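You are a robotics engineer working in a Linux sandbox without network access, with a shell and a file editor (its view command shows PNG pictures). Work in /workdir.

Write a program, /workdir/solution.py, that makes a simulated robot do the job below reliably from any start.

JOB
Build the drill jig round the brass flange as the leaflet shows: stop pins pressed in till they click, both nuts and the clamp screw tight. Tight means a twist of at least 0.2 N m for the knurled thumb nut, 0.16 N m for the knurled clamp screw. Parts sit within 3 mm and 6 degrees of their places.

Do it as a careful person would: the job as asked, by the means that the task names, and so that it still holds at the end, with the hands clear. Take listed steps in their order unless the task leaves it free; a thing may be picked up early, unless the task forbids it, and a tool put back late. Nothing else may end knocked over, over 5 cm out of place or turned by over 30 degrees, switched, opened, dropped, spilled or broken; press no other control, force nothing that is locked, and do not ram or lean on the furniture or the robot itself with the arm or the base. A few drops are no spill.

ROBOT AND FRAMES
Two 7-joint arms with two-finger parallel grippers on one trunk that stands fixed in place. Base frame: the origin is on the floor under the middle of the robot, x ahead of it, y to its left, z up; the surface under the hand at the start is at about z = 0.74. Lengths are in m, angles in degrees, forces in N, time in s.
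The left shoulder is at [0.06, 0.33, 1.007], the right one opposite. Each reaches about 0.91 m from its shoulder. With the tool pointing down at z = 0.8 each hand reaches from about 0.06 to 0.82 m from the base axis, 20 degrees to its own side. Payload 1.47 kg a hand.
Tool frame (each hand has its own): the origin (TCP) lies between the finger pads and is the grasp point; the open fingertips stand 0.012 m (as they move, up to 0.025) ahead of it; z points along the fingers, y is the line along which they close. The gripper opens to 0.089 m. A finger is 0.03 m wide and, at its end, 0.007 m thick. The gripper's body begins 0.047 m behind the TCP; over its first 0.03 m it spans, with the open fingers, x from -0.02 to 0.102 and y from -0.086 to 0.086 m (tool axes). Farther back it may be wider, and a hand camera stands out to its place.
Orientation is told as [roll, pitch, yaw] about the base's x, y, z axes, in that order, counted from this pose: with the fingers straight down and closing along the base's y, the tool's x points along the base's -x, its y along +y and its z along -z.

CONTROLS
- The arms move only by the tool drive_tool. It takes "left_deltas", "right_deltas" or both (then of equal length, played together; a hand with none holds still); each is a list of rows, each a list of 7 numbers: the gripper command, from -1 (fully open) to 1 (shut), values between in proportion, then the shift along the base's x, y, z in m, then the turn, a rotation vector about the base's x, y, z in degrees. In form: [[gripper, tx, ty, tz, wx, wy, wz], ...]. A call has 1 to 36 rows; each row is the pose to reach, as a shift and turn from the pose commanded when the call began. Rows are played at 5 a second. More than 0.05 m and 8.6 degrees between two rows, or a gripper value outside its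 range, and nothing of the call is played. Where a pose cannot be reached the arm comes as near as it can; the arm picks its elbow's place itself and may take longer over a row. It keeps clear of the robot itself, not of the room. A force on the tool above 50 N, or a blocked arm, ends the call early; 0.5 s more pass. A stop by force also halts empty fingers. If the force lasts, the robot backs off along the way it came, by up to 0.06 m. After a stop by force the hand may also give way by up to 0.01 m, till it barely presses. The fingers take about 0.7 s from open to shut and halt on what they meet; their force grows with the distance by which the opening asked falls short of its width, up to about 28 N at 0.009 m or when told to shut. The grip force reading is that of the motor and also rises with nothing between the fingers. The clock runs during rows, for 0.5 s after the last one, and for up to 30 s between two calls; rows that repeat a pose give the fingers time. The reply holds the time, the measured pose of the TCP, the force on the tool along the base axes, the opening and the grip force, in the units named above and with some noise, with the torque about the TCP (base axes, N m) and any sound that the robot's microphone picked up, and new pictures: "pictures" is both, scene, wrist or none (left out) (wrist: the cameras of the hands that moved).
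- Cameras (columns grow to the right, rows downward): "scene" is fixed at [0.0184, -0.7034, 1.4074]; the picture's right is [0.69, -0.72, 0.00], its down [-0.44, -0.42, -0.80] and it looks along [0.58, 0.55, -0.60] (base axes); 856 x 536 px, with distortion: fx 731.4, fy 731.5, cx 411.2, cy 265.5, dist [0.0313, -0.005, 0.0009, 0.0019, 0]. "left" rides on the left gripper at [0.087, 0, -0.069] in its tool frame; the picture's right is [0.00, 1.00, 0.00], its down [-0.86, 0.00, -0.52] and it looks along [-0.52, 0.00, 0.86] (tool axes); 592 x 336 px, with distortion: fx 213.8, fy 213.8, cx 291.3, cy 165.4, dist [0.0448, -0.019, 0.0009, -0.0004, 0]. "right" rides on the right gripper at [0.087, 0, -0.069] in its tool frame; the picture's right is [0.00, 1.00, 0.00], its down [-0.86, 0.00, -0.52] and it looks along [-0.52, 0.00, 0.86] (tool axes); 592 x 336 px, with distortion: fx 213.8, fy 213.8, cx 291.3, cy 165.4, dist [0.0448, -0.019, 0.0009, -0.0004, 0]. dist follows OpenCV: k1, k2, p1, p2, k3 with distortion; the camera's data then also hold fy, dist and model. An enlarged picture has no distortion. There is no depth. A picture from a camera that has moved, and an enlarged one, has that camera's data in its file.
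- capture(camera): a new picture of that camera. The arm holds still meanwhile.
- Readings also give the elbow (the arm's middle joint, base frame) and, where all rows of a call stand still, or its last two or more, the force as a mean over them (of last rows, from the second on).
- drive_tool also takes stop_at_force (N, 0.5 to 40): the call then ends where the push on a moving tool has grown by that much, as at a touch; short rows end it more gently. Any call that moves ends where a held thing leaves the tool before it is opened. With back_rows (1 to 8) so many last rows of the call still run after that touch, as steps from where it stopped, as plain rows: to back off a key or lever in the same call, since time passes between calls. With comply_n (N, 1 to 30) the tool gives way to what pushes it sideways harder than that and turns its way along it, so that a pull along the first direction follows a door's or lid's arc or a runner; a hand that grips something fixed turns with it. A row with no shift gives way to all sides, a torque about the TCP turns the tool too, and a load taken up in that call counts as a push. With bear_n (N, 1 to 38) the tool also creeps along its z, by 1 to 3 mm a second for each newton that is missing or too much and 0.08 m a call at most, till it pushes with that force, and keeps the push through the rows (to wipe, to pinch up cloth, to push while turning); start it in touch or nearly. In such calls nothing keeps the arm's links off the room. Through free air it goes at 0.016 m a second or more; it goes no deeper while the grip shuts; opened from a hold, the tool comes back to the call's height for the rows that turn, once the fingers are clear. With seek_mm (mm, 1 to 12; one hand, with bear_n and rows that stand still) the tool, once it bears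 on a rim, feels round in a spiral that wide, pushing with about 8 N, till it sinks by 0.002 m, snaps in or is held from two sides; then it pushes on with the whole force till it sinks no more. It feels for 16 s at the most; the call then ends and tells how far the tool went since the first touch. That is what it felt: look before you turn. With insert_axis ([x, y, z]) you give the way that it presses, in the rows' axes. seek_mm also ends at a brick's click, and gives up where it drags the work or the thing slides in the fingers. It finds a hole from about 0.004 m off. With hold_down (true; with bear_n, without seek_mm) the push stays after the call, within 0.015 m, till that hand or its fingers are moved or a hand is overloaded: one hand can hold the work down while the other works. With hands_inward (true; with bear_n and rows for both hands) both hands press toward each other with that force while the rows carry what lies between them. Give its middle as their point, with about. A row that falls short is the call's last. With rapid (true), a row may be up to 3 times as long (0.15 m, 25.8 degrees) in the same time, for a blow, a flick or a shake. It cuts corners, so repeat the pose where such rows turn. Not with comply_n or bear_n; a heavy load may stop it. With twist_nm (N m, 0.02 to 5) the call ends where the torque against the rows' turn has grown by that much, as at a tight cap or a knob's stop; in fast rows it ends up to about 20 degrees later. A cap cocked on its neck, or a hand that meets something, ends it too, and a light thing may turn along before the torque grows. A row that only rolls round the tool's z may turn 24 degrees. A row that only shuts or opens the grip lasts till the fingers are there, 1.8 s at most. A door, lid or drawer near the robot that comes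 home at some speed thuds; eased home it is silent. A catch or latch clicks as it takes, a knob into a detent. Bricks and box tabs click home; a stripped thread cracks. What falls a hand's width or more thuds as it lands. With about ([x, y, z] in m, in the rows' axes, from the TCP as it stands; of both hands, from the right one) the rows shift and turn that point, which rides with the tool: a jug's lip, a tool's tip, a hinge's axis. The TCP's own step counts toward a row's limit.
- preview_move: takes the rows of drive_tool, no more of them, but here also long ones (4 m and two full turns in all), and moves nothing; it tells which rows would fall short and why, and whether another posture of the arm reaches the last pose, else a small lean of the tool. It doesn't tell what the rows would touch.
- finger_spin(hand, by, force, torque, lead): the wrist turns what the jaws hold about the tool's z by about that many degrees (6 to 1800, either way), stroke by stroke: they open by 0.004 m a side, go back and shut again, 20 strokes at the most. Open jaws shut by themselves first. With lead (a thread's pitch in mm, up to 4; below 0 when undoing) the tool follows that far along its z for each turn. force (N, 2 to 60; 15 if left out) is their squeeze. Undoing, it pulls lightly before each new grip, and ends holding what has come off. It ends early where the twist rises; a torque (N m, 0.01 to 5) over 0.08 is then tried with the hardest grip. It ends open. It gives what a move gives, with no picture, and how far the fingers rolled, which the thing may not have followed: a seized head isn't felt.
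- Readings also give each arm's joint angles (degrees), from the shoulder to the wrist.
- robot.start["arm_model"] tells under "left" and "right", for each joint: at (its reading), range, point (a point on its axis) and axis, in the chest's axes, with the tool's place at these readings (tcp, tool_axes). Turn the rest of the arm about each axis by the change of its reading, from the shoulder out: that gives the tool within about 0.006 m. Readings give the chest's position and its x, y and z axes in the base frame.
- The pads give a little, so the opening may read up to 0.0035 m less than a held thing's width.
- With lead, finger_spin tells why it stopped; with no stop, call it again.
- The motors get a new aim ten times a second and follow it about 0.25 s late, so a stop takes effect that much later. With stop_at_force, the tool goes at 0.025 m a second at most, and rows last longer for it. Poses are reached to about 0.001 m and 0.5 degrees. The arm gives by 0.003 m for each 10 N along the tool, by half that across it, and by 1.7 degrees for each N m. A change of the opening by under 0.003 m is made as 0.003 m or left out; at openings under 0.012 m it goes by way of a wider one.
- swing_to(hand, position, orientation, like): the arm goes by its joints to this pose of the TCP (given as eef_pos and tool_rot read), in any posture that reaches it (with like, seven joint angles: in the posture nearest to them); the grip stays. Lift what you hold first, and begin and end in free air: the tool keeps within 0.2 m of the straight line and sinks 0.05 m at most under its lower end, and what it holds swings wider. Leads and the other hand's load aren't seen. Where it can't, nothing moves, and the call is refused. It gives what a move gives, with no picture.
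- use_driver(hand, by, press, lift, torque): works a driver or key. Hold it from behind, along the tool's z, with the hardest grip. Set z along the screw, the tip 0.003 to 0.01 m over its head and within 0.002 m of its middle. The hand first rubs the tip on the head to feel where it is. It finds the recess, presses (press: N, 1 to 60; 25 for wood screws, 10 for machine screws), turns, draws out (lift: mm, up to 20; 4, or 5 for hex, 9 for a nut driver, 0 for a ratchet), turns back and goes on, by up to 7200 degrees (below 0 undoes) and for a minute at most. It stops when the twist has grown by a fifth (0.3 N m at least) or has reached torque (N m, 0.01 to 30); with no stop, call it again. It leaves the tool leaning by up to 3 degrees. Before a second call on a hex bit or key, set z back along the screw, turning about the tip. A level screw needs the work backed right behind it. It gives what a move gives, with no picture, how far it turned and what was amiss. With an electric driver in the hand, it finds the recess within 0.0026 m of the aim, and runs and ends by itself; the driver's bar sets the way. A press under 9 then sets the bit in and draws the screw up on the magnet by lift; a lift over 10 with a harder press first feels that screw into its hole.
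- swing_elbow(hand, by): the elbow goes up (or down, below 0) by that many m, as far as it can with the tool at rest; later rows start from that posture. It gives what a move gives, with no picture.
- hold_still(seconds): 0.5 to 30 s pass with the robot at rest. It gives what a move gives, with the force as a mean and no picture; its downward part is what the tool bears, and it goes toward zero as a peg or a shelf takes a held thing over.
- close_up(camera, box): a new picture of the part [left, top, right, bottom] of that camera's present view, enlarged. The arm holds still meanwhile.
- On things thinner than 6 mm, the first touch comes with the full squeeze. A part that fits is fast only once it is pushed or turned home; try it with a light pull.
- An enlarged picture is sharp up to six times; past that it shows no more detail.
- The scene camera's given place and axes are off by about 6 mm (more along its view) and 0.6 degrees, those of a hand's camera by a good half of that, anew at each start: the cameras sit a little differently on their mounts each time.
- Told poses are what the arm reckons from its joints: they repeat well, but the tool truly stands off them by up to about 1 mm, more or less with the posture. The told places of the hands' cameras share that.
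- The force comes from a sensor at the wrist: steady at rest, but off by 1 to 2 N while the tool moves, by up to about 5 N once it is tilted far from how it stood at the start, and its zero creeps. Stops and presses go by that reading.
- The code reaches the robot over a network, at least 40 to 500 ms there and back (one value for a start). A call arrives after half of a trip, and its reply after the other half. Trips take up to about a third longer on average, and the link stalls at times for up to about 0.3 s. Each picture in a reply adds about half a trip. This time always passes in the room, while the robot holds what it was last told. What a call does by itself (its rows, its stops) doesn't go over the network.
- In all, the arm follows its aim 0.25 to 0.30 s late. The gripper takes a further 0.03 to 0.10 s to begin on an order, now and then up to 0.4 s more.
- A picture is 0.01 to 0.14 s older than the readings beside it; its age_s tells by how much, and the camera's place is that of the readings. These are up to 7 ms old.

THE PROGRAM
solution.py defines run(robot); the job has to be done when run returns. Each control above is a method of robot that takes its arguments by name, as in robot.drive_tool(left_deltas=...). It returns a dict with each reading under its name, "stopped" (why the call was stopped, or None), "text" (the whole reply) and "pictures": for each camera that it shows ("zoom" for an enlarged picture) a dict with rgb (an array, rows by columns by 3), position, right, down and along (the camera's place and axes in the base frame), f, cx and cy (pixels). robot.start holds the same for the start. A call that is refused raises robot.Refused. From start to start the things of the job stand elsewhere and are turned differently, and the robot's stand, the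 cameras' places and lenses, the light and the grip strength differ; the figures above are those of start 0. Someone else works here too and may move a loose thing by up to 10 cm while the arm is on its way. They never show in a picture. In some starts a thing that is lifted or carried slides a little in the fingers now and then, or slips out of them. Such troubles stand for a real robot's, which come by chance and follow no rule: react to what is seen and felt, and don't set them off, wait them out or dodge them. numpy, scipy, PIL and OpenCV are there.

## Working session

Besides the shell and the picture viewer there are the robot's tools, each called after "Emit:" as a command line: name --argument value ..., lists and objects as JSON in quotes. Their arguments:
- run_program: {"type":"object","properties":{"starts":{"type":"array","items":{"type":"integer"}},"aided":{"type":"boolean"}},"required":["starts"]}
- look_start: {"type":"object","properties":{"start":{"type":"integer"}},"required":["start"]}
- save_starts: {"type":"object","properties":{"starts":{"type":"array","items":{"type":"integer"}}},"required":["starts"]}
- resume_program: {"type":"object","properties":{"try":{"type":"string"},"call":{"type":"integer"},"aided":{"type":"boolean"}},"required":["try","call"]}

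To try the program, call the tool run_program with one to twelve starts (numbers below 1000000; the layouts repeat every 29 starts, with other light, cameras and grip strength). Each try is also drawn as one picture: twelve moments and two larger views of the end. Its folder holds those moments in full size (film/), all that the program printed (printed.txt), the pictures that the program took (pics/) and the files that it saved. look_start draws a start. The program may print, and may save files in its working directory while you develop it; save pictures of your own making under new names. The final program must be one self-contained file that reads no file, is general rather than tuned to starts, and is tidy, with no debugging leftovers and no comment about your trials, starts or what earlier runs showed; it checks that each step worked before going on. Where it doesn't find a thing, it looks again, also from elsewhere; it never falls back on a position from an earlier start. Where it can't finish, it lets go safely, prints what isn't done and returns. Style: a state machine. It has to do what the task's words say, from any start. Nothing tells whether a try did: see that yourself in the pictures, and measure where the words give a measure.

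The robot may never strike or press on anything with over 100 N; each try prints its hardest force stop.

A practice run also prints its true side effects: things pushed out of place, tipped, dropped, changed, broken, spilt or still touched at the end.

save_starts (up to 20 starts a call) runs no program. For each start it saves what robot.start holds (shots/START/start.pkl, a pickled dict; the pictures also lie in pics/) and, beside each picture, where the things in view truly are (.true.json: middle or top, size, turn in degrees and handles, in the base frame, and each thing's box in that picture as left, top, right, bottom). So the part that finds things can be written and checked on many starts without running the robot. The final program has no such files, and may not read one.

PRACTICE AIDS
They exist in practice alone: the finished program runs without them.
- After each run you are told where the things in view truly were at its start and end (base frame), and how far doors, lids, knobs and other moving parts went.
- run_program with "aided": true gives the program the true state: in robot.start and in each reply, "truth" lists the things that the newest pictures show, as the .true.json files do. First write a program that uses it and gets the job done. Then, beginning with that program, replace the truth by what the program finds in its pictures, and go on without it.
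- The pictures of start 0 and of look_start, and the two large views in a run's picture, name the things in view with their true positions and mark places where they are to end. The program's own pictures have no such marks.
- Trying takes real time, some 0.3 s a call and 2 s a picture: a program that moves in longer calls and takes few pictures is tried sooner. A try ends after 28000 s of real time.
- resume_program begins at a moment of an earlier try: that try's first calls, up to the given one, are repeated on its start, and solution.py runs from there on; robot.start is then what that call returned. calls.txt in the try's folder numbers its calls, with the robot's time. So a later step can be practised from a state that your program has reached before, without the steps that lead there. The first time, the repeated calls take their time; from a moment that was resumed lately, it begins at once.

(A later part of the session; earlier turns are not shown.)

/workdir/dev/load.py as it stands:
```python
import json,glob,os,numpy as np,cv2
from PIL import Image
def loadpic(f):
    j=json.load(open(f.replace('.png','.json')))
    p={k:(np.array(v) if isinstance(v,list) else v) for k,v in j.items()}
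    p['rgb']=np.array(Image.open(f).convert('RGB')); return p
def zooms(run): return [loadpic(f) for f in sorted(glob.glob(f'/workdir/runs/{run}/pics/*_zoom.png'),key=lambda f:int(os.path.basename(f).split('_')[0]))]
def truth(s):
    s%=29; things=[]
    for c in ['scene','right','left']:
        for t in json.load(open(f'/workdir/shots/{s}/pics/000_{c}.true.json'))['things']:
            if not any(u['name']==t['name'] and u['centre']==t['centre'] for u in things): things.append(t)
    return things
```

View /workdir/tmp/a.png

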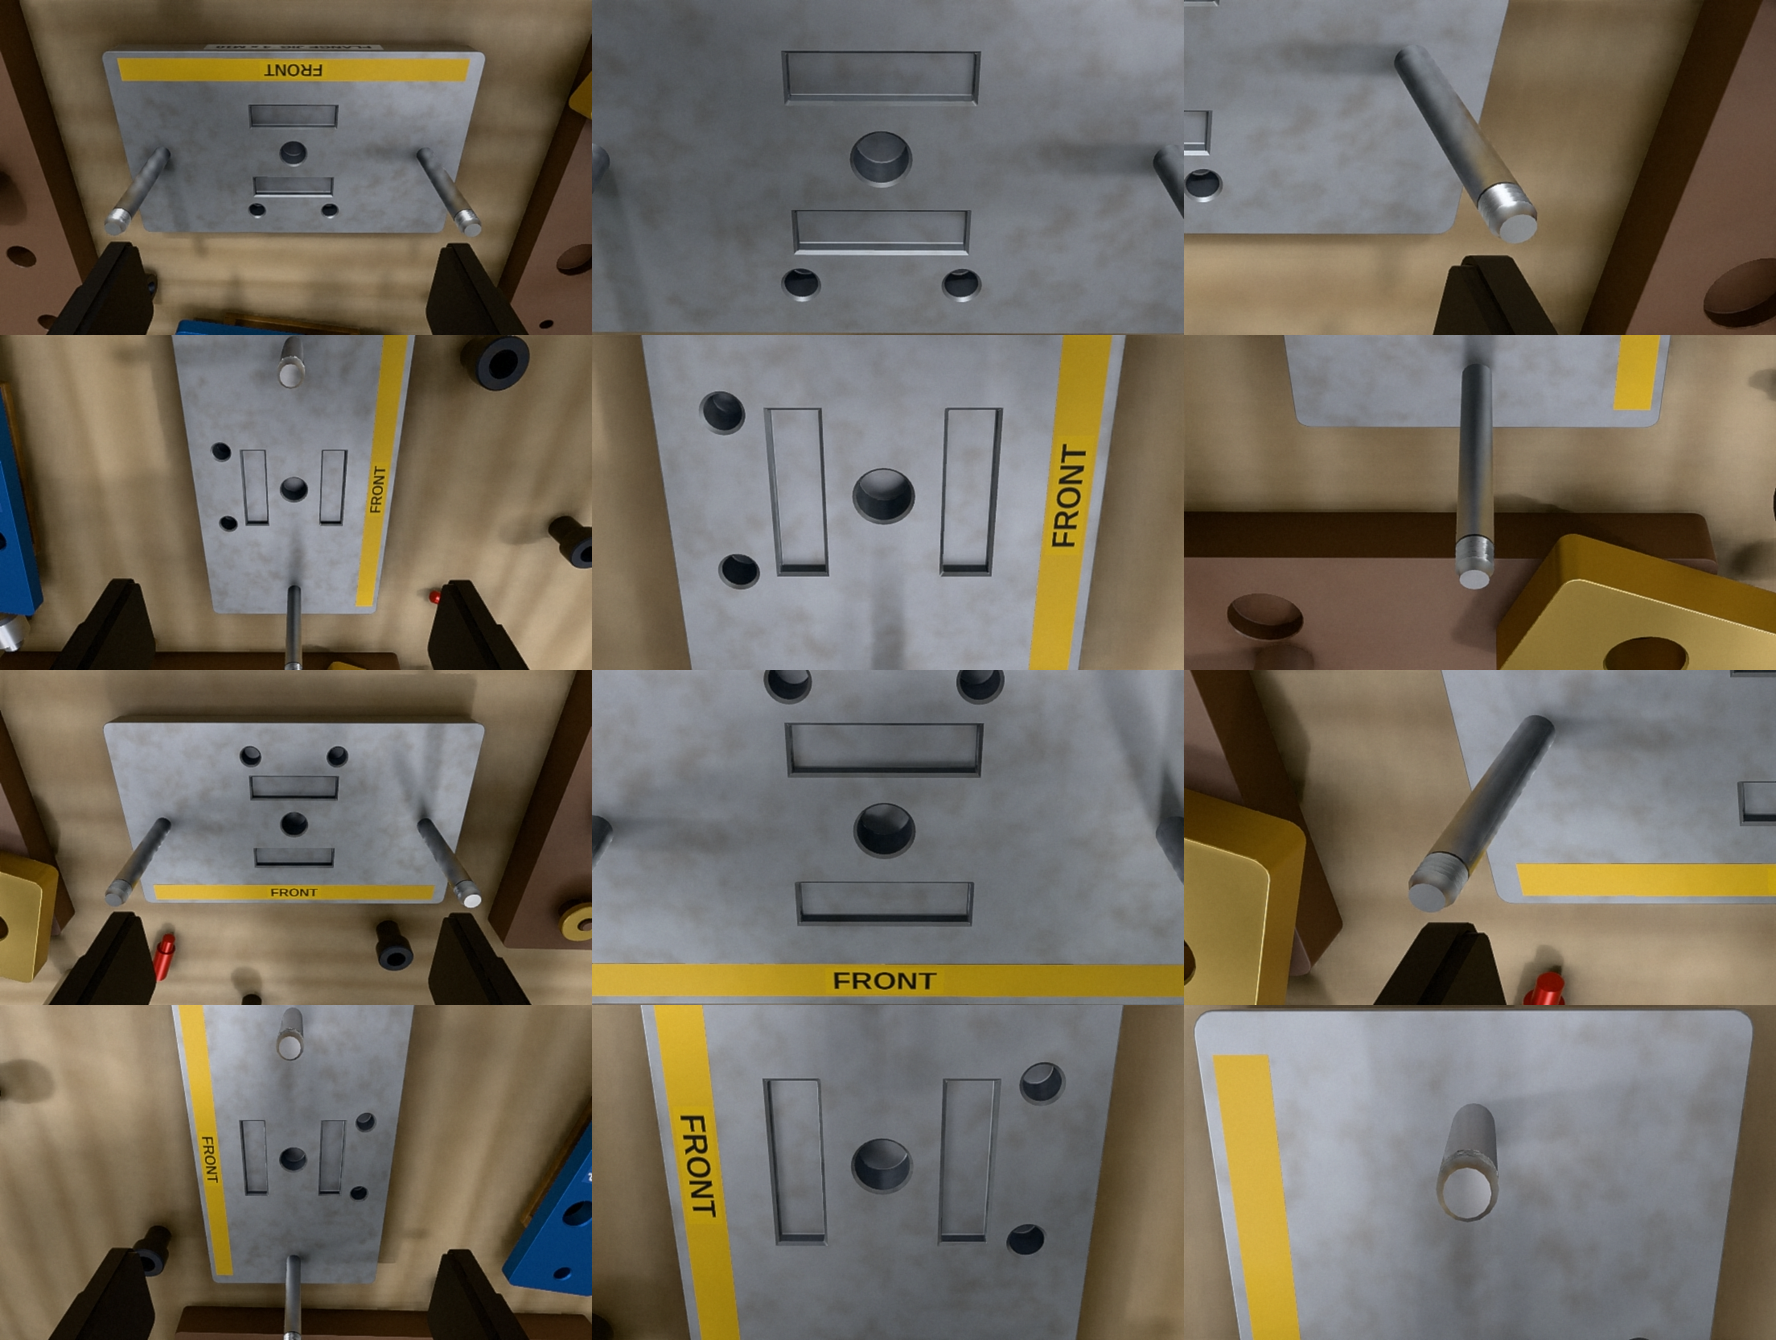

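View /workdir/tmp/b.png

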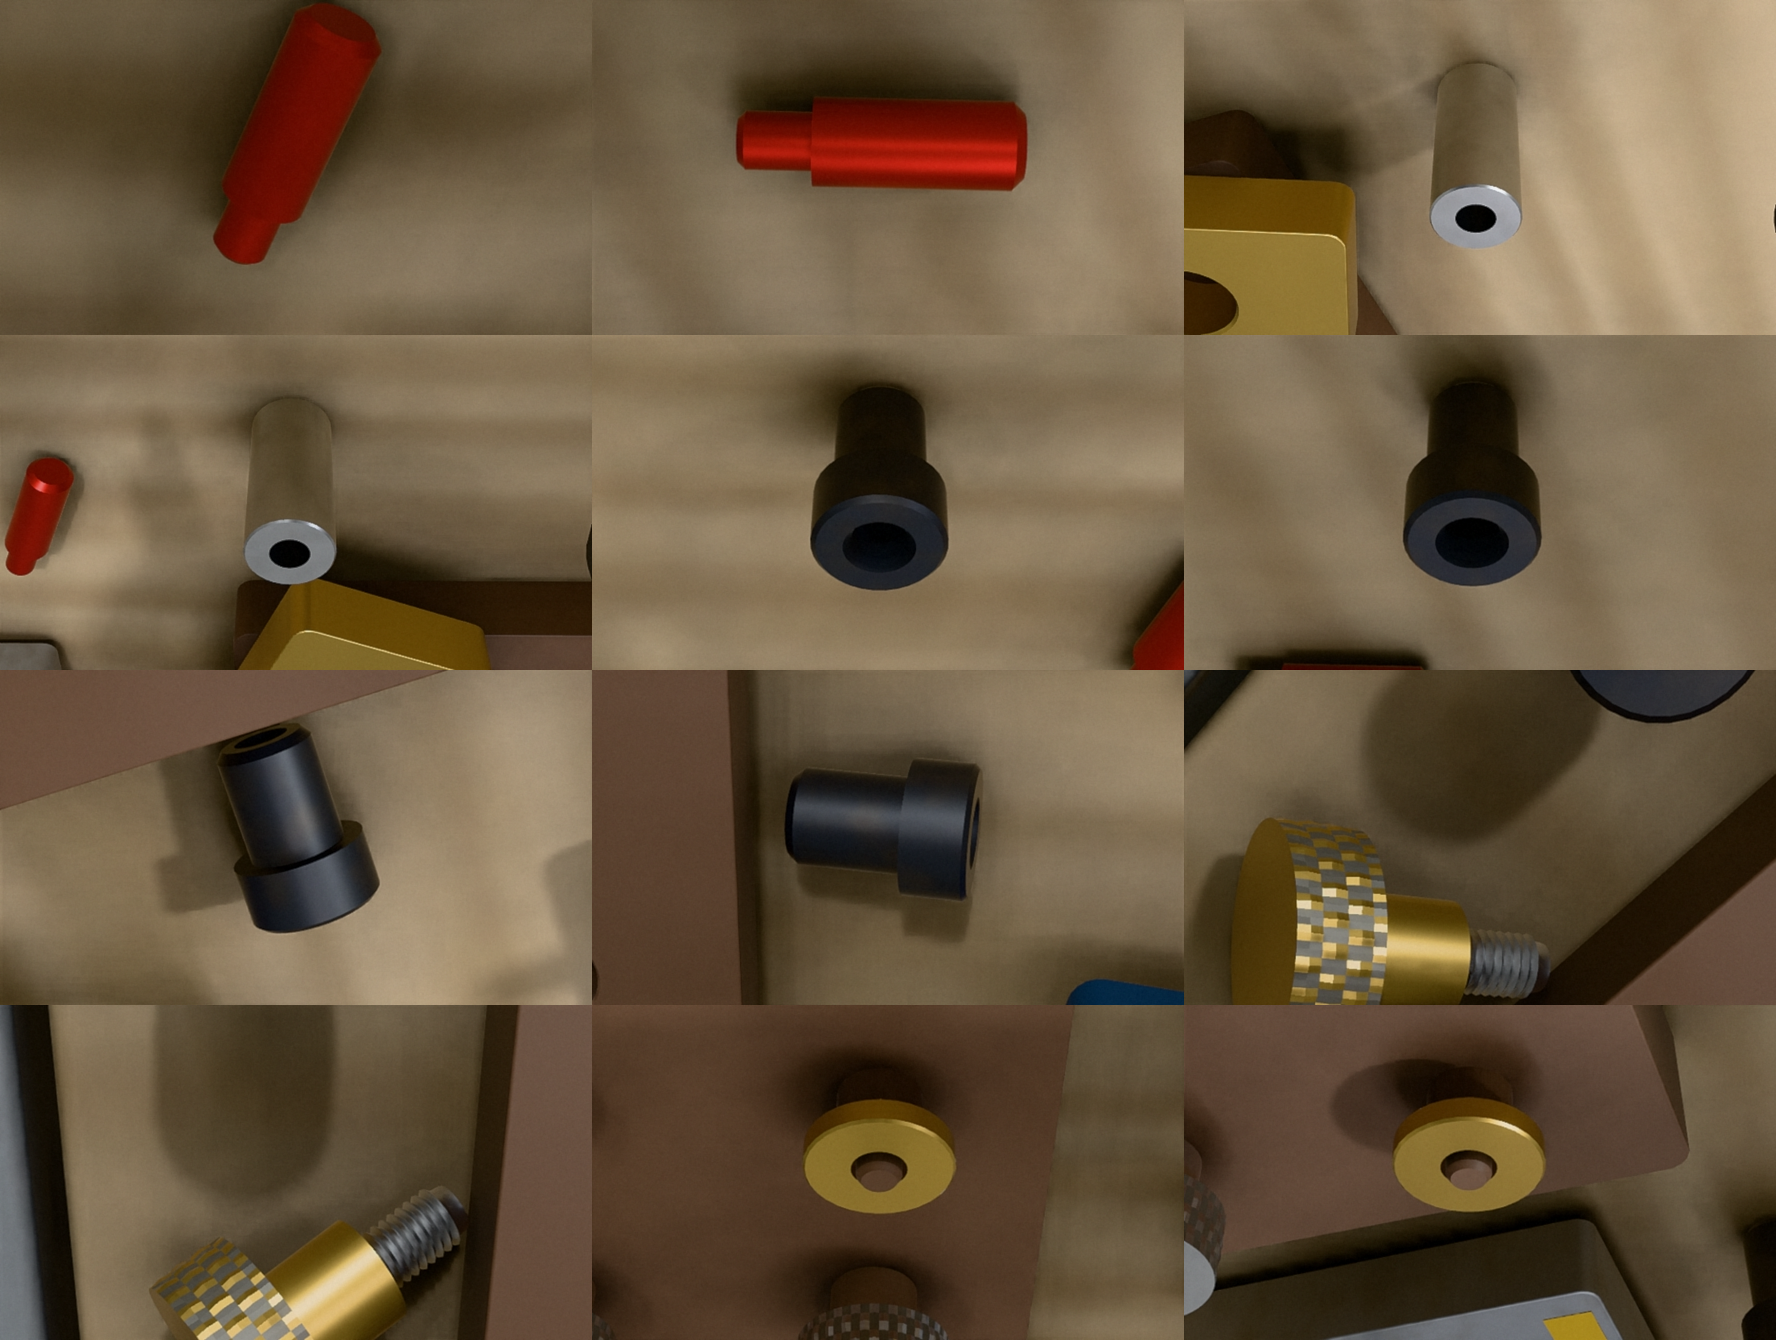

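View /workdir/tmp/c.png

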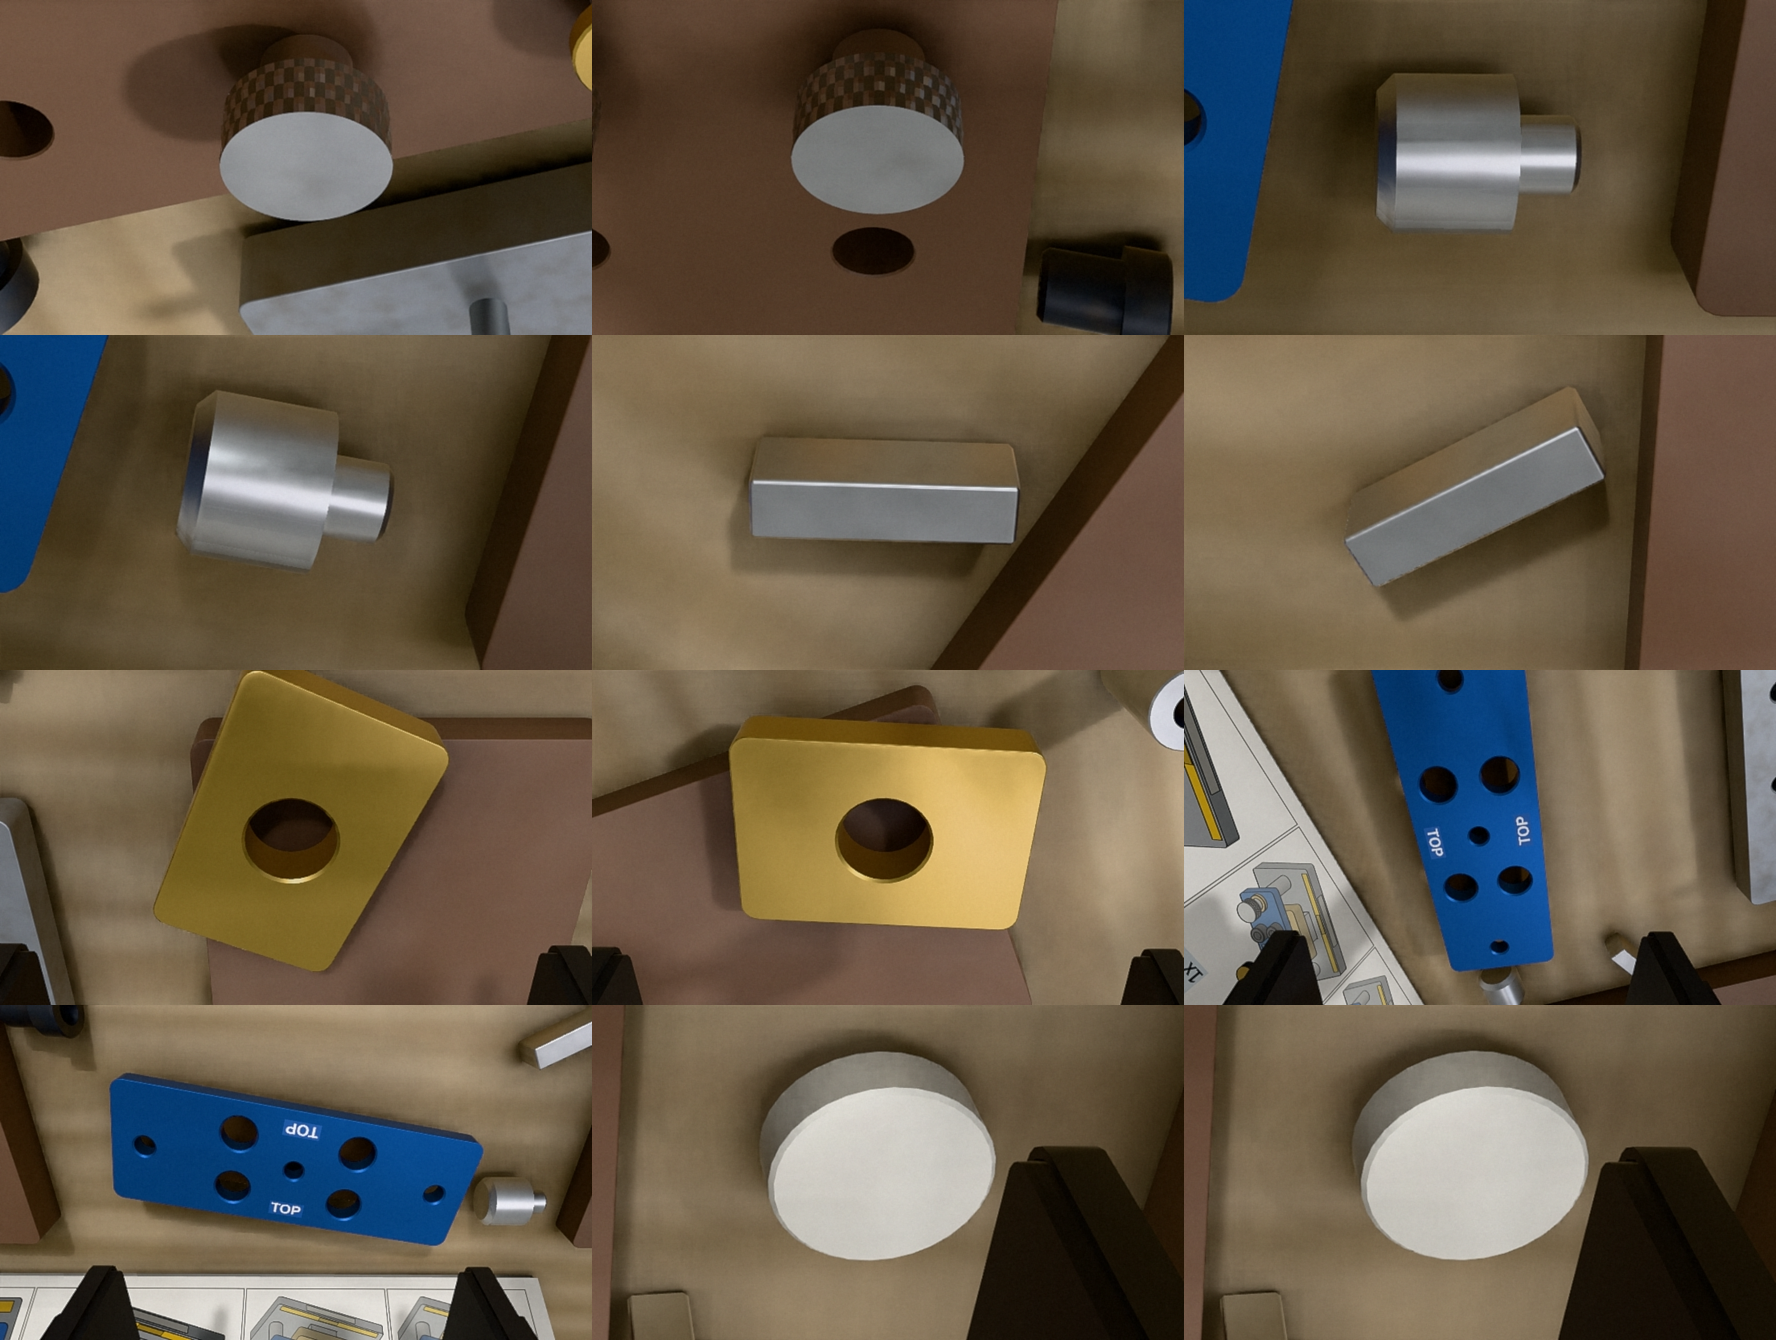

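```bash
mkdir -p /workdir/src; cd /workdir; cat > src/10_geometry.py <<'E'

# ---------------------------------------------------------------- poses and solids

MM = 0.001
UP = np.array([0.0, 0.0, 1.0])


def unit(v):
    v = np.asarray(v, float)
    return v / max(np.linalg.norm(v), 1e-12)


def turn(axis, degrees):
    return cv2.Rodrigues(unit(axis) * np.radians(degrees))[0]


def rotvec(rotation):
    return Rotation.from_matrix(rotation).as_rotvec()


def pose(position=(0, 0, 0), rotation=None):
    out = np.eye(4)
    out[:3, 3] = position
    if rotation is not None:
        out[:3, :3] = rotation
    return out


def flat_pose(position, yaw):
    return pose(position, turn(UP, yaw))


def inverse(T):
    return pose(-T[:3, :3].T @ T[:3, 3], T[:3, :3].T)


def apply(T, points):
    return np.asarray(points) @ T[:3, :3].T + T[:3, 3]


def shifted(T, shift):
    return pose(T[:3, 3] + shift, T[:3, :3])


def nudged(T, twist, about):
    """T turned by the rotation vector twist[3:] about a point, then shifted by twist[:3]."""
    R = cv2.Rodrigues(np.asarray(twist[3:], float))[0]
    return pose(R @ (T[:3, 3] - about) + about + twist[:3], R @ T[:3, :3])


def angle(a, b):
    return float(np.degrees(np.arccos(np.clip(unit(a) @ unit(b), -1, 1))))


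def yaw_of(T):
    return float(np.degrees(np.arctan2(T[1, 0], T[0, 0])))


def wrapped(degrees, period=360.0):
    return (degrees + period / 2) % period - period / 2


def frame(z, x):
    """The rotation with this z axis whose x axis lies nearest to x."""
    z = unit(z)
    y = np.cross(z, x)
    y = unit(y if np.linalg.norm(y) > 1e-6 else np.cross(z, [0.3, 0.9, 0.1]))
    return np.column_stack([np.cross(y, z), y, z])


class Solid:
    """An upright cylinder (half = 0, 0) or a box with rounded corners, in its shape's frame."""

    def __init__(self, at, half, radius, low, high):
        self.at, self.half = np.array(at, float), np.array(half, float)
        self.radius, self.low, self.high = radius, low, high

    def distance(self, points):
        q = np.abs(points[..., :2] - self.at) - self.half
        side = np.linalg.norm(np.maximum(q, 0), axis=-1) + np.minimum(q.max(-1), 0) - self.radius
        cap = np.maximum(self.low - points[..., 2], points[..., 2] - self.high)
        return np.hypot(np.maximum(side, 0), np.maximum(cap, 0)) + np.minimum(np.maximum(side, cap), 0)

    def entry(self, origin, rays, grow=0.0):
        """Where origin + t * ray first enters the solid; infinite for a miss."""
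        rays = np.where(np.abs(rays) < 1e-12, 1e-12, rays)
        o = origin[:2] - self.at
        a, b = (self.low - grow - origin[2]) / rays[:, 2], (self.high + grow - origin[2]) / rays[:, 2]
        near, far = np.minimum(a, b), np.maximum(a, b)
        if self.half.any():
            half = self.half + self.radius + grow
            a, b = (-half - o) / rays[:, :2], (half - o) / rays[:, :2]
            near, far = np.maximum(near, np.minimum(a, b).max(1)), np.minimum(far, np.maximum(a, b).min(1))
        else:
            square = (rays[:, :2] ** 2).sum(1)
            middle = -(rays[:, :2] @ o) / square
            spread = middle ** 2 - (o @ o - (self.radius + grow) ** 2) / square
            root = np.sqrt(np.maximum(spread, 0))
            near = np.maximum(near, middle - root)
            far = np.where(spread > 0, np.minimum(far, middle + root), -np.inf)
        return np.where((near < far) & (far > 0), near, np.inf)


def contour(half, radius, step, arc):
    """Points round a rounded rectangle: their cores, their outward normals and the lengths they stand for."""
    cores, normals, lengths = [], [], []
    for quarter, signs in enumerate([(1, 1), (-1, 1), (-1, -1), (1, -1)]):
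        corner = np.array(half, float) * signs
        for a in (quarter + (np.arange(arc) + 0.5) / arc) * np.pi / 2:
            cores.append(corner)
            normals.append((np.cos(a), np.sin(a)))
            lengths.append(radius * np.pi / 2 / arc)
        a = (quarter + 1) * np.pi / 2
        span = 2 * half[quarter % 2]
        count = int(np.ceil(span / step))
        for k in range(count):
            cores.append(corner + np.array([-np.sin(a), np.cos(a)]) * span * (k + 0.5) / count)
            normals.append((np.cos(a), np.sin(a)))
            lengths.append(span / count)
    return np.array(cores), np.array(normals), np.array(lengths)


class Shape:
    """A thing's edges, as sample points with the faces on both sides, and the solids that fill it.

    It is described in mm, with z up from the middle of its foot.
    """

    def __init__(self, step=2.0):
        self.step, self.solids, self.rows = step, [], []

    def add_edge(self, points, tangents, face_a, face_b, smooth):
        count = len(points)
        columns = [np.broadcast_to(v, (count, 3)) for v in (np.asarray(points) * MM, tangents, face_a, face_b)]
        self.rows.append(np.column_stack(columns + [np.full(count, float(smooth))]))

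    def add_ring(self, radius, z, below, above, half=(0, 0), at=(0, 0)):
        """A level edge between two faces, each given by its normal as (outward, upward)."""
        cores, normals, lengths = contour(half, radius, self.step, max(3, int(1.6 * radius / self.step)))
        keep = lengths > 0.25 * self.step if any(half) else lengths > 0
        cores, normals = cores[keep], normals[keep]
        ones = np.ones((len(cores), 1))
        self.add_edge(np.hstack([cores + at + radius * normals, z * ones]),
                      np.hstack([-normals[:, 1:], normals[:, :1], 0 * ones]),
                      np.hstack([below[0] * normals, below[1] * ones]),
                      np.hstack([above[0] * normals, above[1] * ones]), False)

    def body(self, profile, half=(0, 0), at=(0, 0), foot=True):
        """A body swept from (radius, z) corners, listed upward, round a point or round a rectangle."""
        corners = np.array(profile, float)
        steps = np.diff(corners, axis=0)
        faces = [(0, -1)] + [unit((dz, -dr)) for dr, dz in steps] + [(0, 1)]
        for k, (radius, z) in enumerate(corners):
            if foot or k:
                self.add_ring(radius, z, faces[k], faces[k + 1], half, at)
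        for k, (dr, dz) in enumerate(steps):
            if dz > 0:
                radius = corners[k:k + 2, 0].min()
                self.solids.append(Solid(np.array(at) * MM, np.array(half) * MM, radius * MM,
                                         corners[k, 1] * MM, corners[k + 1, 1] * MM))
            if dz > 2.5:
                self.add_flank(corners[k], corners[k + 1], faces[k + 1], half, at)
        return self

    def add_flank(self, low, high, face, half, at):
        """The lines along a side, of which a view shows those that form its outline."""
        sharp = low[0] < 1.0
        arc = 1 if sharp else 6 if any(half) else 24
        count = int(np.ceil((high[1] - low[1]) / self.step))
        radius, z = (low + np.outer((np.arange(count) + 0.5) / count, high - low)).T
        slope = unit(high - low)
        for k in range(4 * arc):
            before, a, after = (k + np.array([0, 0.5, 1])) * np.pi / 2 / arc
            out = np.array([np.cos(a), np.sin(a)])
            points = np.column_stack([np.array(half) * np.sign(out) + at + np.outer(radius, out), z])
            sides = [(face[0] * np.cos(b), face[0] * np.sin(b), face[1]) for b in (before, after)]
            self.add_edge(points, (*(slope[0] * out), slope[1]), *sides, not sharp)

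    def mark(self, radius, z, half=(0, 0), at=(0, 0), facing=1):
        """The rim of a hole or a label on a level face."""
        self.add_ring(radius, z, (0, facing), (0, facing), half, at)
        return self

    def done(self):
        rows = np.vstack(self.rows)
        self.points, self.tangents, self.face_a, self.face_b = (rows[:, k:k + 3] for k in (0, 3, 6, 9))
        self.smooth = rows[:, 12] > 0
        self.low, self.high = self.points.min(0), self.points.max(0)
        self.middle = (self.low + self.high) / 2
        self.reach = float(np.linalg.norm(self.points - self.middle, axis=1).max())
        self.height = float(self.high[2])
        return self

    def distance(self, points):
        return np.min([solid.distance(points) for solid in self.solids], axis=0)

    def entry(self, origin, rays, grow=0.0):
        return np.min([solid.entry(origin, rays, grow) for solid in self.solids], axis=0)

    def seen_from(self, eye):
        """The indices of the edge samples that show from a point in the shape's frame."""
        rays = self.points - eye
        a, b = (rays * self.face_a).sum(1) < 0, (rays * self.face_b).sum(1) < 0
        index = np.flatnonzero(np.where(self.smooth, a != b, a | b))
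        return index[self.entry(eye, rays[index], -0.3 * MM) > 1]


class Thing:
    """A shape somewhere in the room."""

    def __init__(self, kind, T, shape=None, score=0.0):
        self.kind, self.T, self.score = kind, np.array(T), score
        self.shape = shape or SHAPES[kind]

    @property
    def middle(self):
        return apply(self.T, self.shape.middle)

    @property
    def axis(self):
        return self.T[:3, 2]

    def at(self, T):
        return Thing(self.kind, T, self.shape, self.score)

    def distance(self, points):
        return self.shape.distance(apply(inverse(self.T), points))

    def entry(self, origin, rays, grow=0.0):
        return self.shape.entry(apply(inverse(self.T), origin), rays @ self.T[:3, :3], grow)
E
cat > dev/measure.py <<'E'
# offline bundle adjustment of shape dimensions
import sys; sys.path.insert(0,'/workdir/dev')
from load import *
from scipy.spatial.transform import Rotation
from scipy.optimize import least_squares
exec(open('/workdir/src/10_geometry.py').read())
class Pic:
    def __init__(s,p):
        s.rgb=p['rgb'];s.f=p['f'];s.c=np.array([p['cx'],p['cy']])
        R=np.array([p['right'],p['down'],p['along']]).T;u,_,v=np.linalg.svd(R);s.told=pose(p['position'],u@v)
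        s.im=cv2.GaussianBlur(np.sqrt(s.rgb.astype(np.float32)+4),(0,0),0.7)
    def T(s,cal): return s.told@pose(cal[:3],cv2.Rodrigues(cal[3:6])[0])
    def proj(s,P,cal):
        q=apply(inverse(s.T(cal)),P);return q[:,:2]/q[:,2:]*s.f*(1+cal[8])+s.c+cal[6:8]
def corr(pic,sh,T,cal,rng):
    idx=sh.seen_from(apply(inverse(T),pic.T(cal)[:3,3]))
    P=apply(T,sh.points[idx]);uv=pic.proj(P,cal);t=pic.proj(P+1e-4*sh.tangents[idx]@T[:3,:3].T,cal)-uv;t/=np.linalg.norm(t,axis=1)[:,None]
    n=np.c_[-t[:,1],t[:,0]];ok=(uv>rng+3).all(1)&(uv<np.array(pic.rgb.shape[1::-1])-rng-3).all(1)
    idx,uv,t,n=idx[ok],uv[ok],t[ok],n[ok]
    if len(idx)==0: return idx,uv,n,np.zeros(0)
    s=np.arange(-rng-1,rng+1.01,0.5);prof=0
    for k in(-2,-1,0,1,2):
        m=(uv[:,None]+s[None,:,None]*n[:,None]+k*t[:,None]).astype(np.float32);prof=prof+cv2.remap(pic.im,m,None,cv2.INTER_CUBIC)/5
    g=np.linalg.norm(prof[:,2:]-prof[:,:-2],axis=2);s=s[1:-1]
    pk=(g[:,1:-1]>=g[:,:-2])&(g[:,1:-1]>=g[:,2:]);sc=pk*np.minimum(g[:,1:-1],1.5)*np.exp(-0.5*(s[1:-1]/(0.6*rng))**2)
    k=sc.argmax(1)+1;r=np.arange(len(k));a,b,c=g[r,k-1],g[r,k],g[r,k+1]
    off=s[k]+0.5*0.5*(a-c)/np.minimum(a-2*b+c,-1e-6);ok=(sc.max(1)>0)&(b>0.3)
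    return idx[ok],(uv+off[:,None]*n)[ok],n[ok],np.minimum(b[ok],1.0)
def fit(pics,fn,par,free,T,cal,freecal,ranges,sig=(1,1,1,1,1,1),verbose=True,viewsig=0):
    par=dict(par);cal=cal.copy();T=T.copy();freecal=list(freecal);vo=np.zeros((len(pics),9))
    for rng in ranges:
        sh=fn(par);C=[corr(p,sh,T,cal+vo[i],rng) for i,p in enumerate(pics)]
        D=[]
        for k in free:
            q=dict(par);q[k]+=1e-3;s2=fn(q)
            if s2.points.shape!=sh.points.shape: q[k]-=2e-3;D.append(-(fn(q).points-sh.points)/1e-3)
            else: D.append((s2.points-sh.points)/1e-3)
        D=np.array(D).reshape(len(free),len(sh.points),3);mid=apply(T,sh.middle);nf=len(free);nc=len(freecal)
        def un(x):
            c=cal.copy();c[freecal]+=x[6+nf:6+nf+nc]*np.array([1e-3]*3+[1e-2]*3+[1,1,1e-3])[freecal];v=vo.copy()
            if viewsig: v[:,:3]+=x[6+nf+nc:].reshape(-1,3)*1e-3
            return nudged(T,x[:6]*[1e-3,1e-3,1e-3,1e-2,1e-2,1e-2],mid),c,v
        def res(x):
            T2,c,v=un(x);pts=sh.points+np.tensordot(x[6:6+nf],D,1)
            return np.concatenate([((p.proj(apply(T2,pts[i]),c+v[j])-uv)*n).sum(1)*w for j,(p,(i,uv,n,w)) in enumerate(zip(pics,C))]+[x[:6]/np.array(sig)*0.1,x[6:6+nf+nc]*0.3]+([v[:,:3].ravel()/viewsig*0.3] if viewsig else []))
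        o=least_squares(res,np.zeros(6+nf+nc+(3*len(pics) if viewsig else 0)),loss='cauchy',f_scale=max(0.3,rng/6),max_nfev=8)
        T,cal,vo=un(o.x)
        for k,v in zip(free,o.x[6:6+nf]): par[k]+=v
    if verbose: print({k:round(float(par[k]),2) for k in free},'mid',apply(T,fn(par).middle).round(4),'axis',T[:3,2].round(3),'yaw',round(yaw_of(T),2),'med',np.median(np.abs(o.fun)).round(2))
    return par,T,cal,vo
def draw(pics,sh,T,cal,vo=None,s=1):
    out=[]
    for i,p in enumerate(pics):
        c=cal+(vo[i] if vo is not None else 0)
        im=cv2.resize(p.rgb[:335],None,fx=s,fy=s,interpolation=cv2.INTER_CUBIC);idx=sh.seen_from(apply(inverse(T),p.T(c)[:3,3]))
        for u in p.proj(apply(T,sh.points[idx]),c): cv2.circle(im,tuple(np.round(((u+.5)*s-.5)*16).astype(int).tolist()),12,(0,255,0),-1,cv2.LINE_AA,4)
        out.append(im)
    return out
def sheet(ims,f,cols=3):
    ims=list(ims)
    while len(ims)%cols: ims.append(ims[0]*0)
    Image.fromarray(np.vstack([np.hstack(ims[i:i+cols]) for i in range(0,len(ims),cols)])).save(f)
E
cat > dev/m_base.py <<'E'
from measure import *
Z=[Pic(p) for p in zooms('008_start0')[:12]+zooms('006_start0')[:5]]
def base(p):
    s=Shape(2.0).body([(p['cr'],0),(p['cr'],p['H'])],(p['a']-p['cr'],p['b']-p['cr']))
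    s.mark(0,p['H']+p['lz'],(p['sa'],p['sb']),(0,p['sy'])).mark(p['hr'],p['H'])
    for k in(-1,1):
        s.mark(0,p['H'],(p['la'],p['lb']),(0,k*p['ly'])).mark(p['pr'],p['H'],at=(k*p['px'],p['py']))
        s.body([(p['r'],p['H']),(p['r'],p['tz'])],at=(k*p['x'],0),foot=False).mark(p['tr'],p['top'],at=(k*p['x'],0))
    return s.done()
par=dict(cr=4,H=16,a=85,b=50,lz=0.1,sa=79,sb=5,sy=-42,hr=7,la=21.5,lb=6.3,ly=20,pr=5.2,px=20,py=34,r=4,tz=72,x=66,tr=2.6,top=80)
T=flat_pose([0.545,-0.233,0.74],-90);cal=np.zeros(9)
par,T,cal,vo=fit(Z,base,par,['H'],T,cal,range(6),[16,16,12,8],sig=(1,1,1,.01,.01,1))
fr=[k for k in par if k not in('a','H','tz')]
par,T,cal,vo=fit(Z,base,par,fr,T,cal,range(6),[10,8,6,5,4,3,3,2],sig=(1,1,1,1,1,1));print(cal)
par,T,cal,vo=fit(Z,base,par,fr+['H'],T,cal,range(8),[3,2,2],sig=(1,1,1,1,1,1),viewsig=0.0003);print(cal);print((vo[:,:3]*1000).round(2).T)
np.save('/workdir/tmp/cal0.npy',cal)
ims=draw(Z,base(par),T,cal,vo);sheet([ims[i] for i in(0,1,2,4,5,8)],'/workdir/tmp/a.png')
E
cd dev; time python3 m_base.py
```

```text
Traceback (most recent call last):
  File "/workdir/dev/m_base.py", line 12, in <module>
    par,T,cal,vo=fit(Z,base,par,['H'],T,cal,range(6),[16,16,12,8],sig=(1,1,1,.01,.01,1))
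                 ~~~^^^^^^^^^^^^^^^^^^^^^^^^^^^^^^^^^^^^^^^^^^^^^^^^^^^^^^^^^^^^^^^^^^^^
  File "/workdir/dev/measure.py", line 36, in fit
    if s2.points.shape!=sh.points.shape: q[k]-=2e-3;D.append(-(fn(q).points-sh.points)/1e-3)
                                                               ~~~~~~~~~~~~^~~~~~~~~~
ValueError: operands could not be broadcast together with shapes (6676,3) (6484,3) 

real	0m1.866s
user	0m1.530s
sys	0m0.266s
```

View /workdir/tmp/a.png

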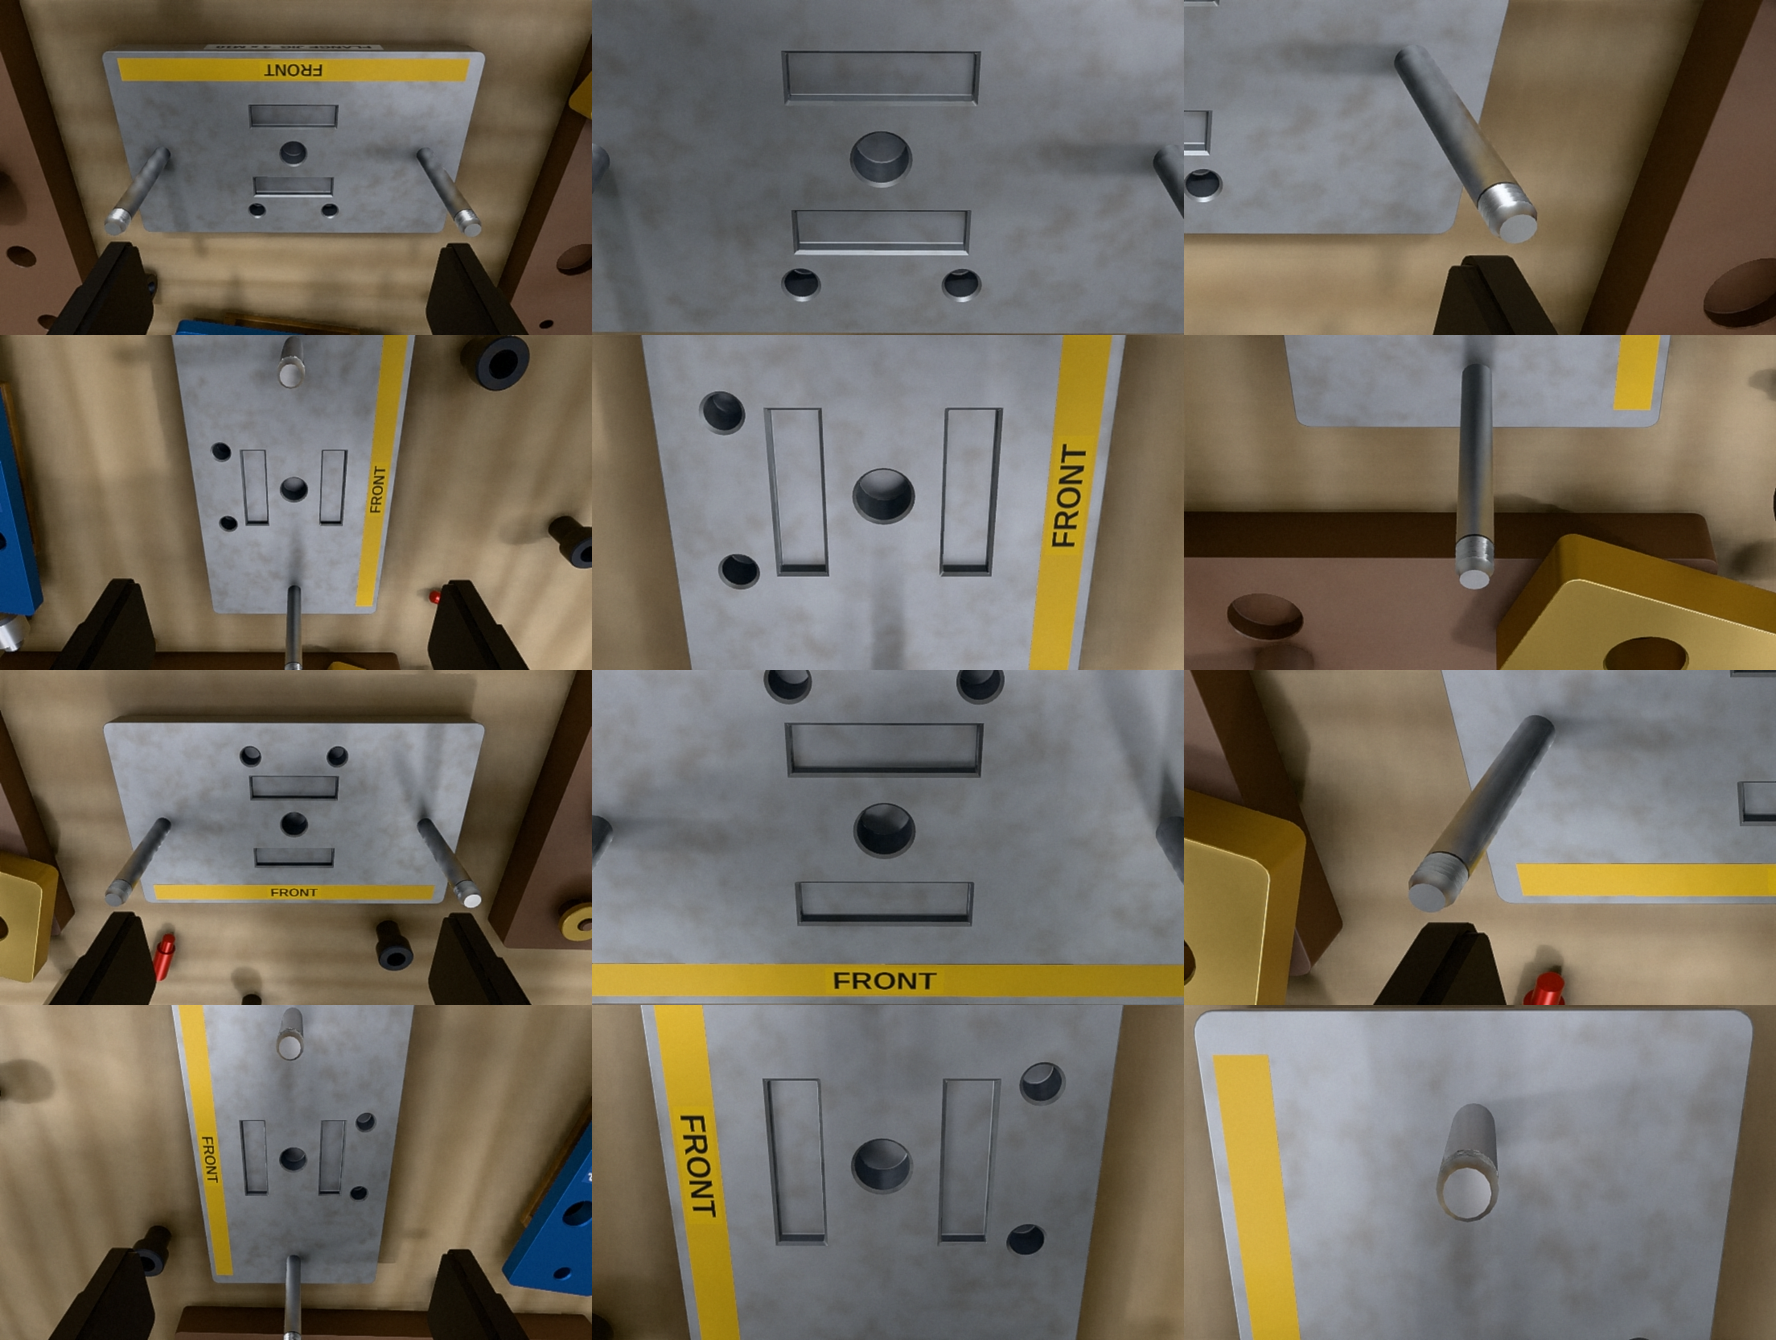

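```bash
cd /workdir/dev; sed -i 's/Shape(2.0)/Shape(2.0371)/' m_base.py; time python3 m_base.py
```

```text
{'H': 10.72} mid [ 0.5449 -0.2331  0.8   ] axis [0.    0.001 1.   ] yaw -90.24 med 0.44
{'cr': 4.64, 'b': 49.98, 'lz': 0.74, 'sa': 77.83, 'sb': 4.84, 'sy': -41.98, 'hr': 6.29, 'la': 21.26, 'lb': 5.81, 'ly': 19.86, 'pr': 4.17, 'px': 19.93, 'py': 34.64, 'r': 3.95, 'x': 65.94, 'tr': 2.34, 'top': 78.71} mid [ 0.545  -0.233   0.7963] axis [-0.001  0.001  1.   ] yaw -90.13 med 0.28
[ 0.00132495  0.00897482 -0.01578897  0.00624963 -0.00413016  0.00010827
  0.          0.          0.        ]
{'cr': 4.41, 'b': 50.04, 'lz': 0.51, 'sa': 77.95, 'sb': 4.83, 'sy': -42.07, 'hr': 6.28, 'la': 21.29, 'lb': 5.88, 'ly': 19.98, 'pr': 4.17, 'px': 19.94, 'py': 34.62, 'r': 3.97, 'x': 66.08, 'tr': 2.44, 'top': 79.08, 'H': 10.85} mid [ 0.545  -0.233   0.7962] axis [0. 0. 1.] yaw -90.24 med 0.18
[ 0.00150203  0.00895513 -0.01599015  0.00549903 -0.00503106  0.0016387
  0.0869247   0.53713028  0.        ]
[[ 0.03  0.07 -0.02  0.15  0.04 -0.02 -0.02 -0.12 -0.05  0.02 -0.08  0.
  -0.09  0.04 -0.19  0.11  0.09]
 [-0.   -0.13 -0.25  0.35  0.06 -0.09 -0.   -0.07 -0.12  0.13 -0.04  0.08
   0.12  0.29 -0.05  0.06 -0.14]
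 [ 0.13  0.11  0.11 -0.13 -0.41 -0.92 -0.13  0.45 -0.27 -0.    0.09 -0.25
   0.11 -0.06  0.45 -0.12  0.34]]
real	0m22.858s
user	0m33.727s
sys	0m0.375s
```

```bash
cd /workdir/dev; sed -i 's/sig=(1,1,1,/sig=(1,1,.001,/g; s/H=16/H=12/; s/top=80/top=80/' m_base.py; cat >> m_base.py <<'E'
ims=[]
for i in(1,4,7,10):
    xs=np.arange(-28,28,.1);ys=np.arange(42,-28,-.1);G=np.stack(np.broadcast_arrays(xs[None],ys[:,None],par['H']),-1).reshape(-1,3)*MM
    m=Z[i].proj(apply(T,G),cal+vo[i]).reshape(len(ys),len(xs),2).astype(np.float32);im=cv2.remap(Z[i].rgb,m,None,cv2.INTER_CUBIC)
    for x in range(-25,26,5):
        for y in range(-25,41,5): cv2.circle(im,(int((x+28)*10),int((42-y)*10)),1,(255,0,0),-1)
    ims.append(im)
sheet(ims[:3],'/workdir/tmp/b.png',3)
E
python3 m_base.py 2>&1 | cut -c1-400
```

```text
{'H': 10.72} mid [ 0.5449 -0.2331  0.78  ] axis [0.    0.001 1.   ] yaw -90.2 med 0.44
{'cr': 4.68, 'b': 49.97, 'lz': 0.68, 'sa': 77.81, 'sb': 4.85, 'sy': -41.98, 'hr': 6.29, 'la': 21.25, 'lb': 5.86, 'ly': 19.92, 'pr': 4.17, 'px': 19.94, 'py': 34.63, 'r': 3.96, 'x': 65.98, 'tr': 2.38, 'top': 78.67} mid [ 0.545  -0.233   0.7793] axis [-0.001  0.001  1.   ] yaw -90.09 med 0.28
[ 0.00133448  0.00019081 -0.00126385  0.00623224 -0.00397159 -0.00033221
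  0.          0.          0.        ]
{'cr': 4.42, 'b': 50.04, 'lz': 0.51, 'sa': 77.95, 'sb': 4.83, 'sy': -42.07, 'hr': 6.28, 'la': 21.29, 'lb': 5.88, 'ly': 19.98, 'pr': 4.17, 'px': 19.93, 'py': 34.62, 'r': 3.97, 'x': 66.08, 'tr': 2.44, 'top': 79.09, 'H': 10.85} mid [ 0.545  -0.233   0.7795] axis [0. 0. 1.] yaw -90.25 med 0.18
[ 1.50923337e-03  2.99387104e-04 -1.67071693e-03  5.47678656e-03
 -5.05311408e-03  1.65418307e-03  7.89669575e-02  5.50063226e-01
  0.00000000e+00]
[[ 0.01  0.05 -0.04  0.17  0.06  0.   -0.06 -0.16 -0.09  0.07 -0.02  0.06
  -0.12  0.01 -0.25  0.2   0.07]
 [-0.   -0.13 -0.25  0.33  0.05 -0.1   0.03 -0.05 -0.09  0.11 -0.06  0.06
   0.12  0.28 -0.11  0.07 -0.07]
 [ 0.13  0.11  0.11 -0.14 -0.41 -0.9  -0.11  0.47 -0.25 -0.01  0.08 -0.25
   0.11 -0.07  0.41 -0.1   0.38]]
```

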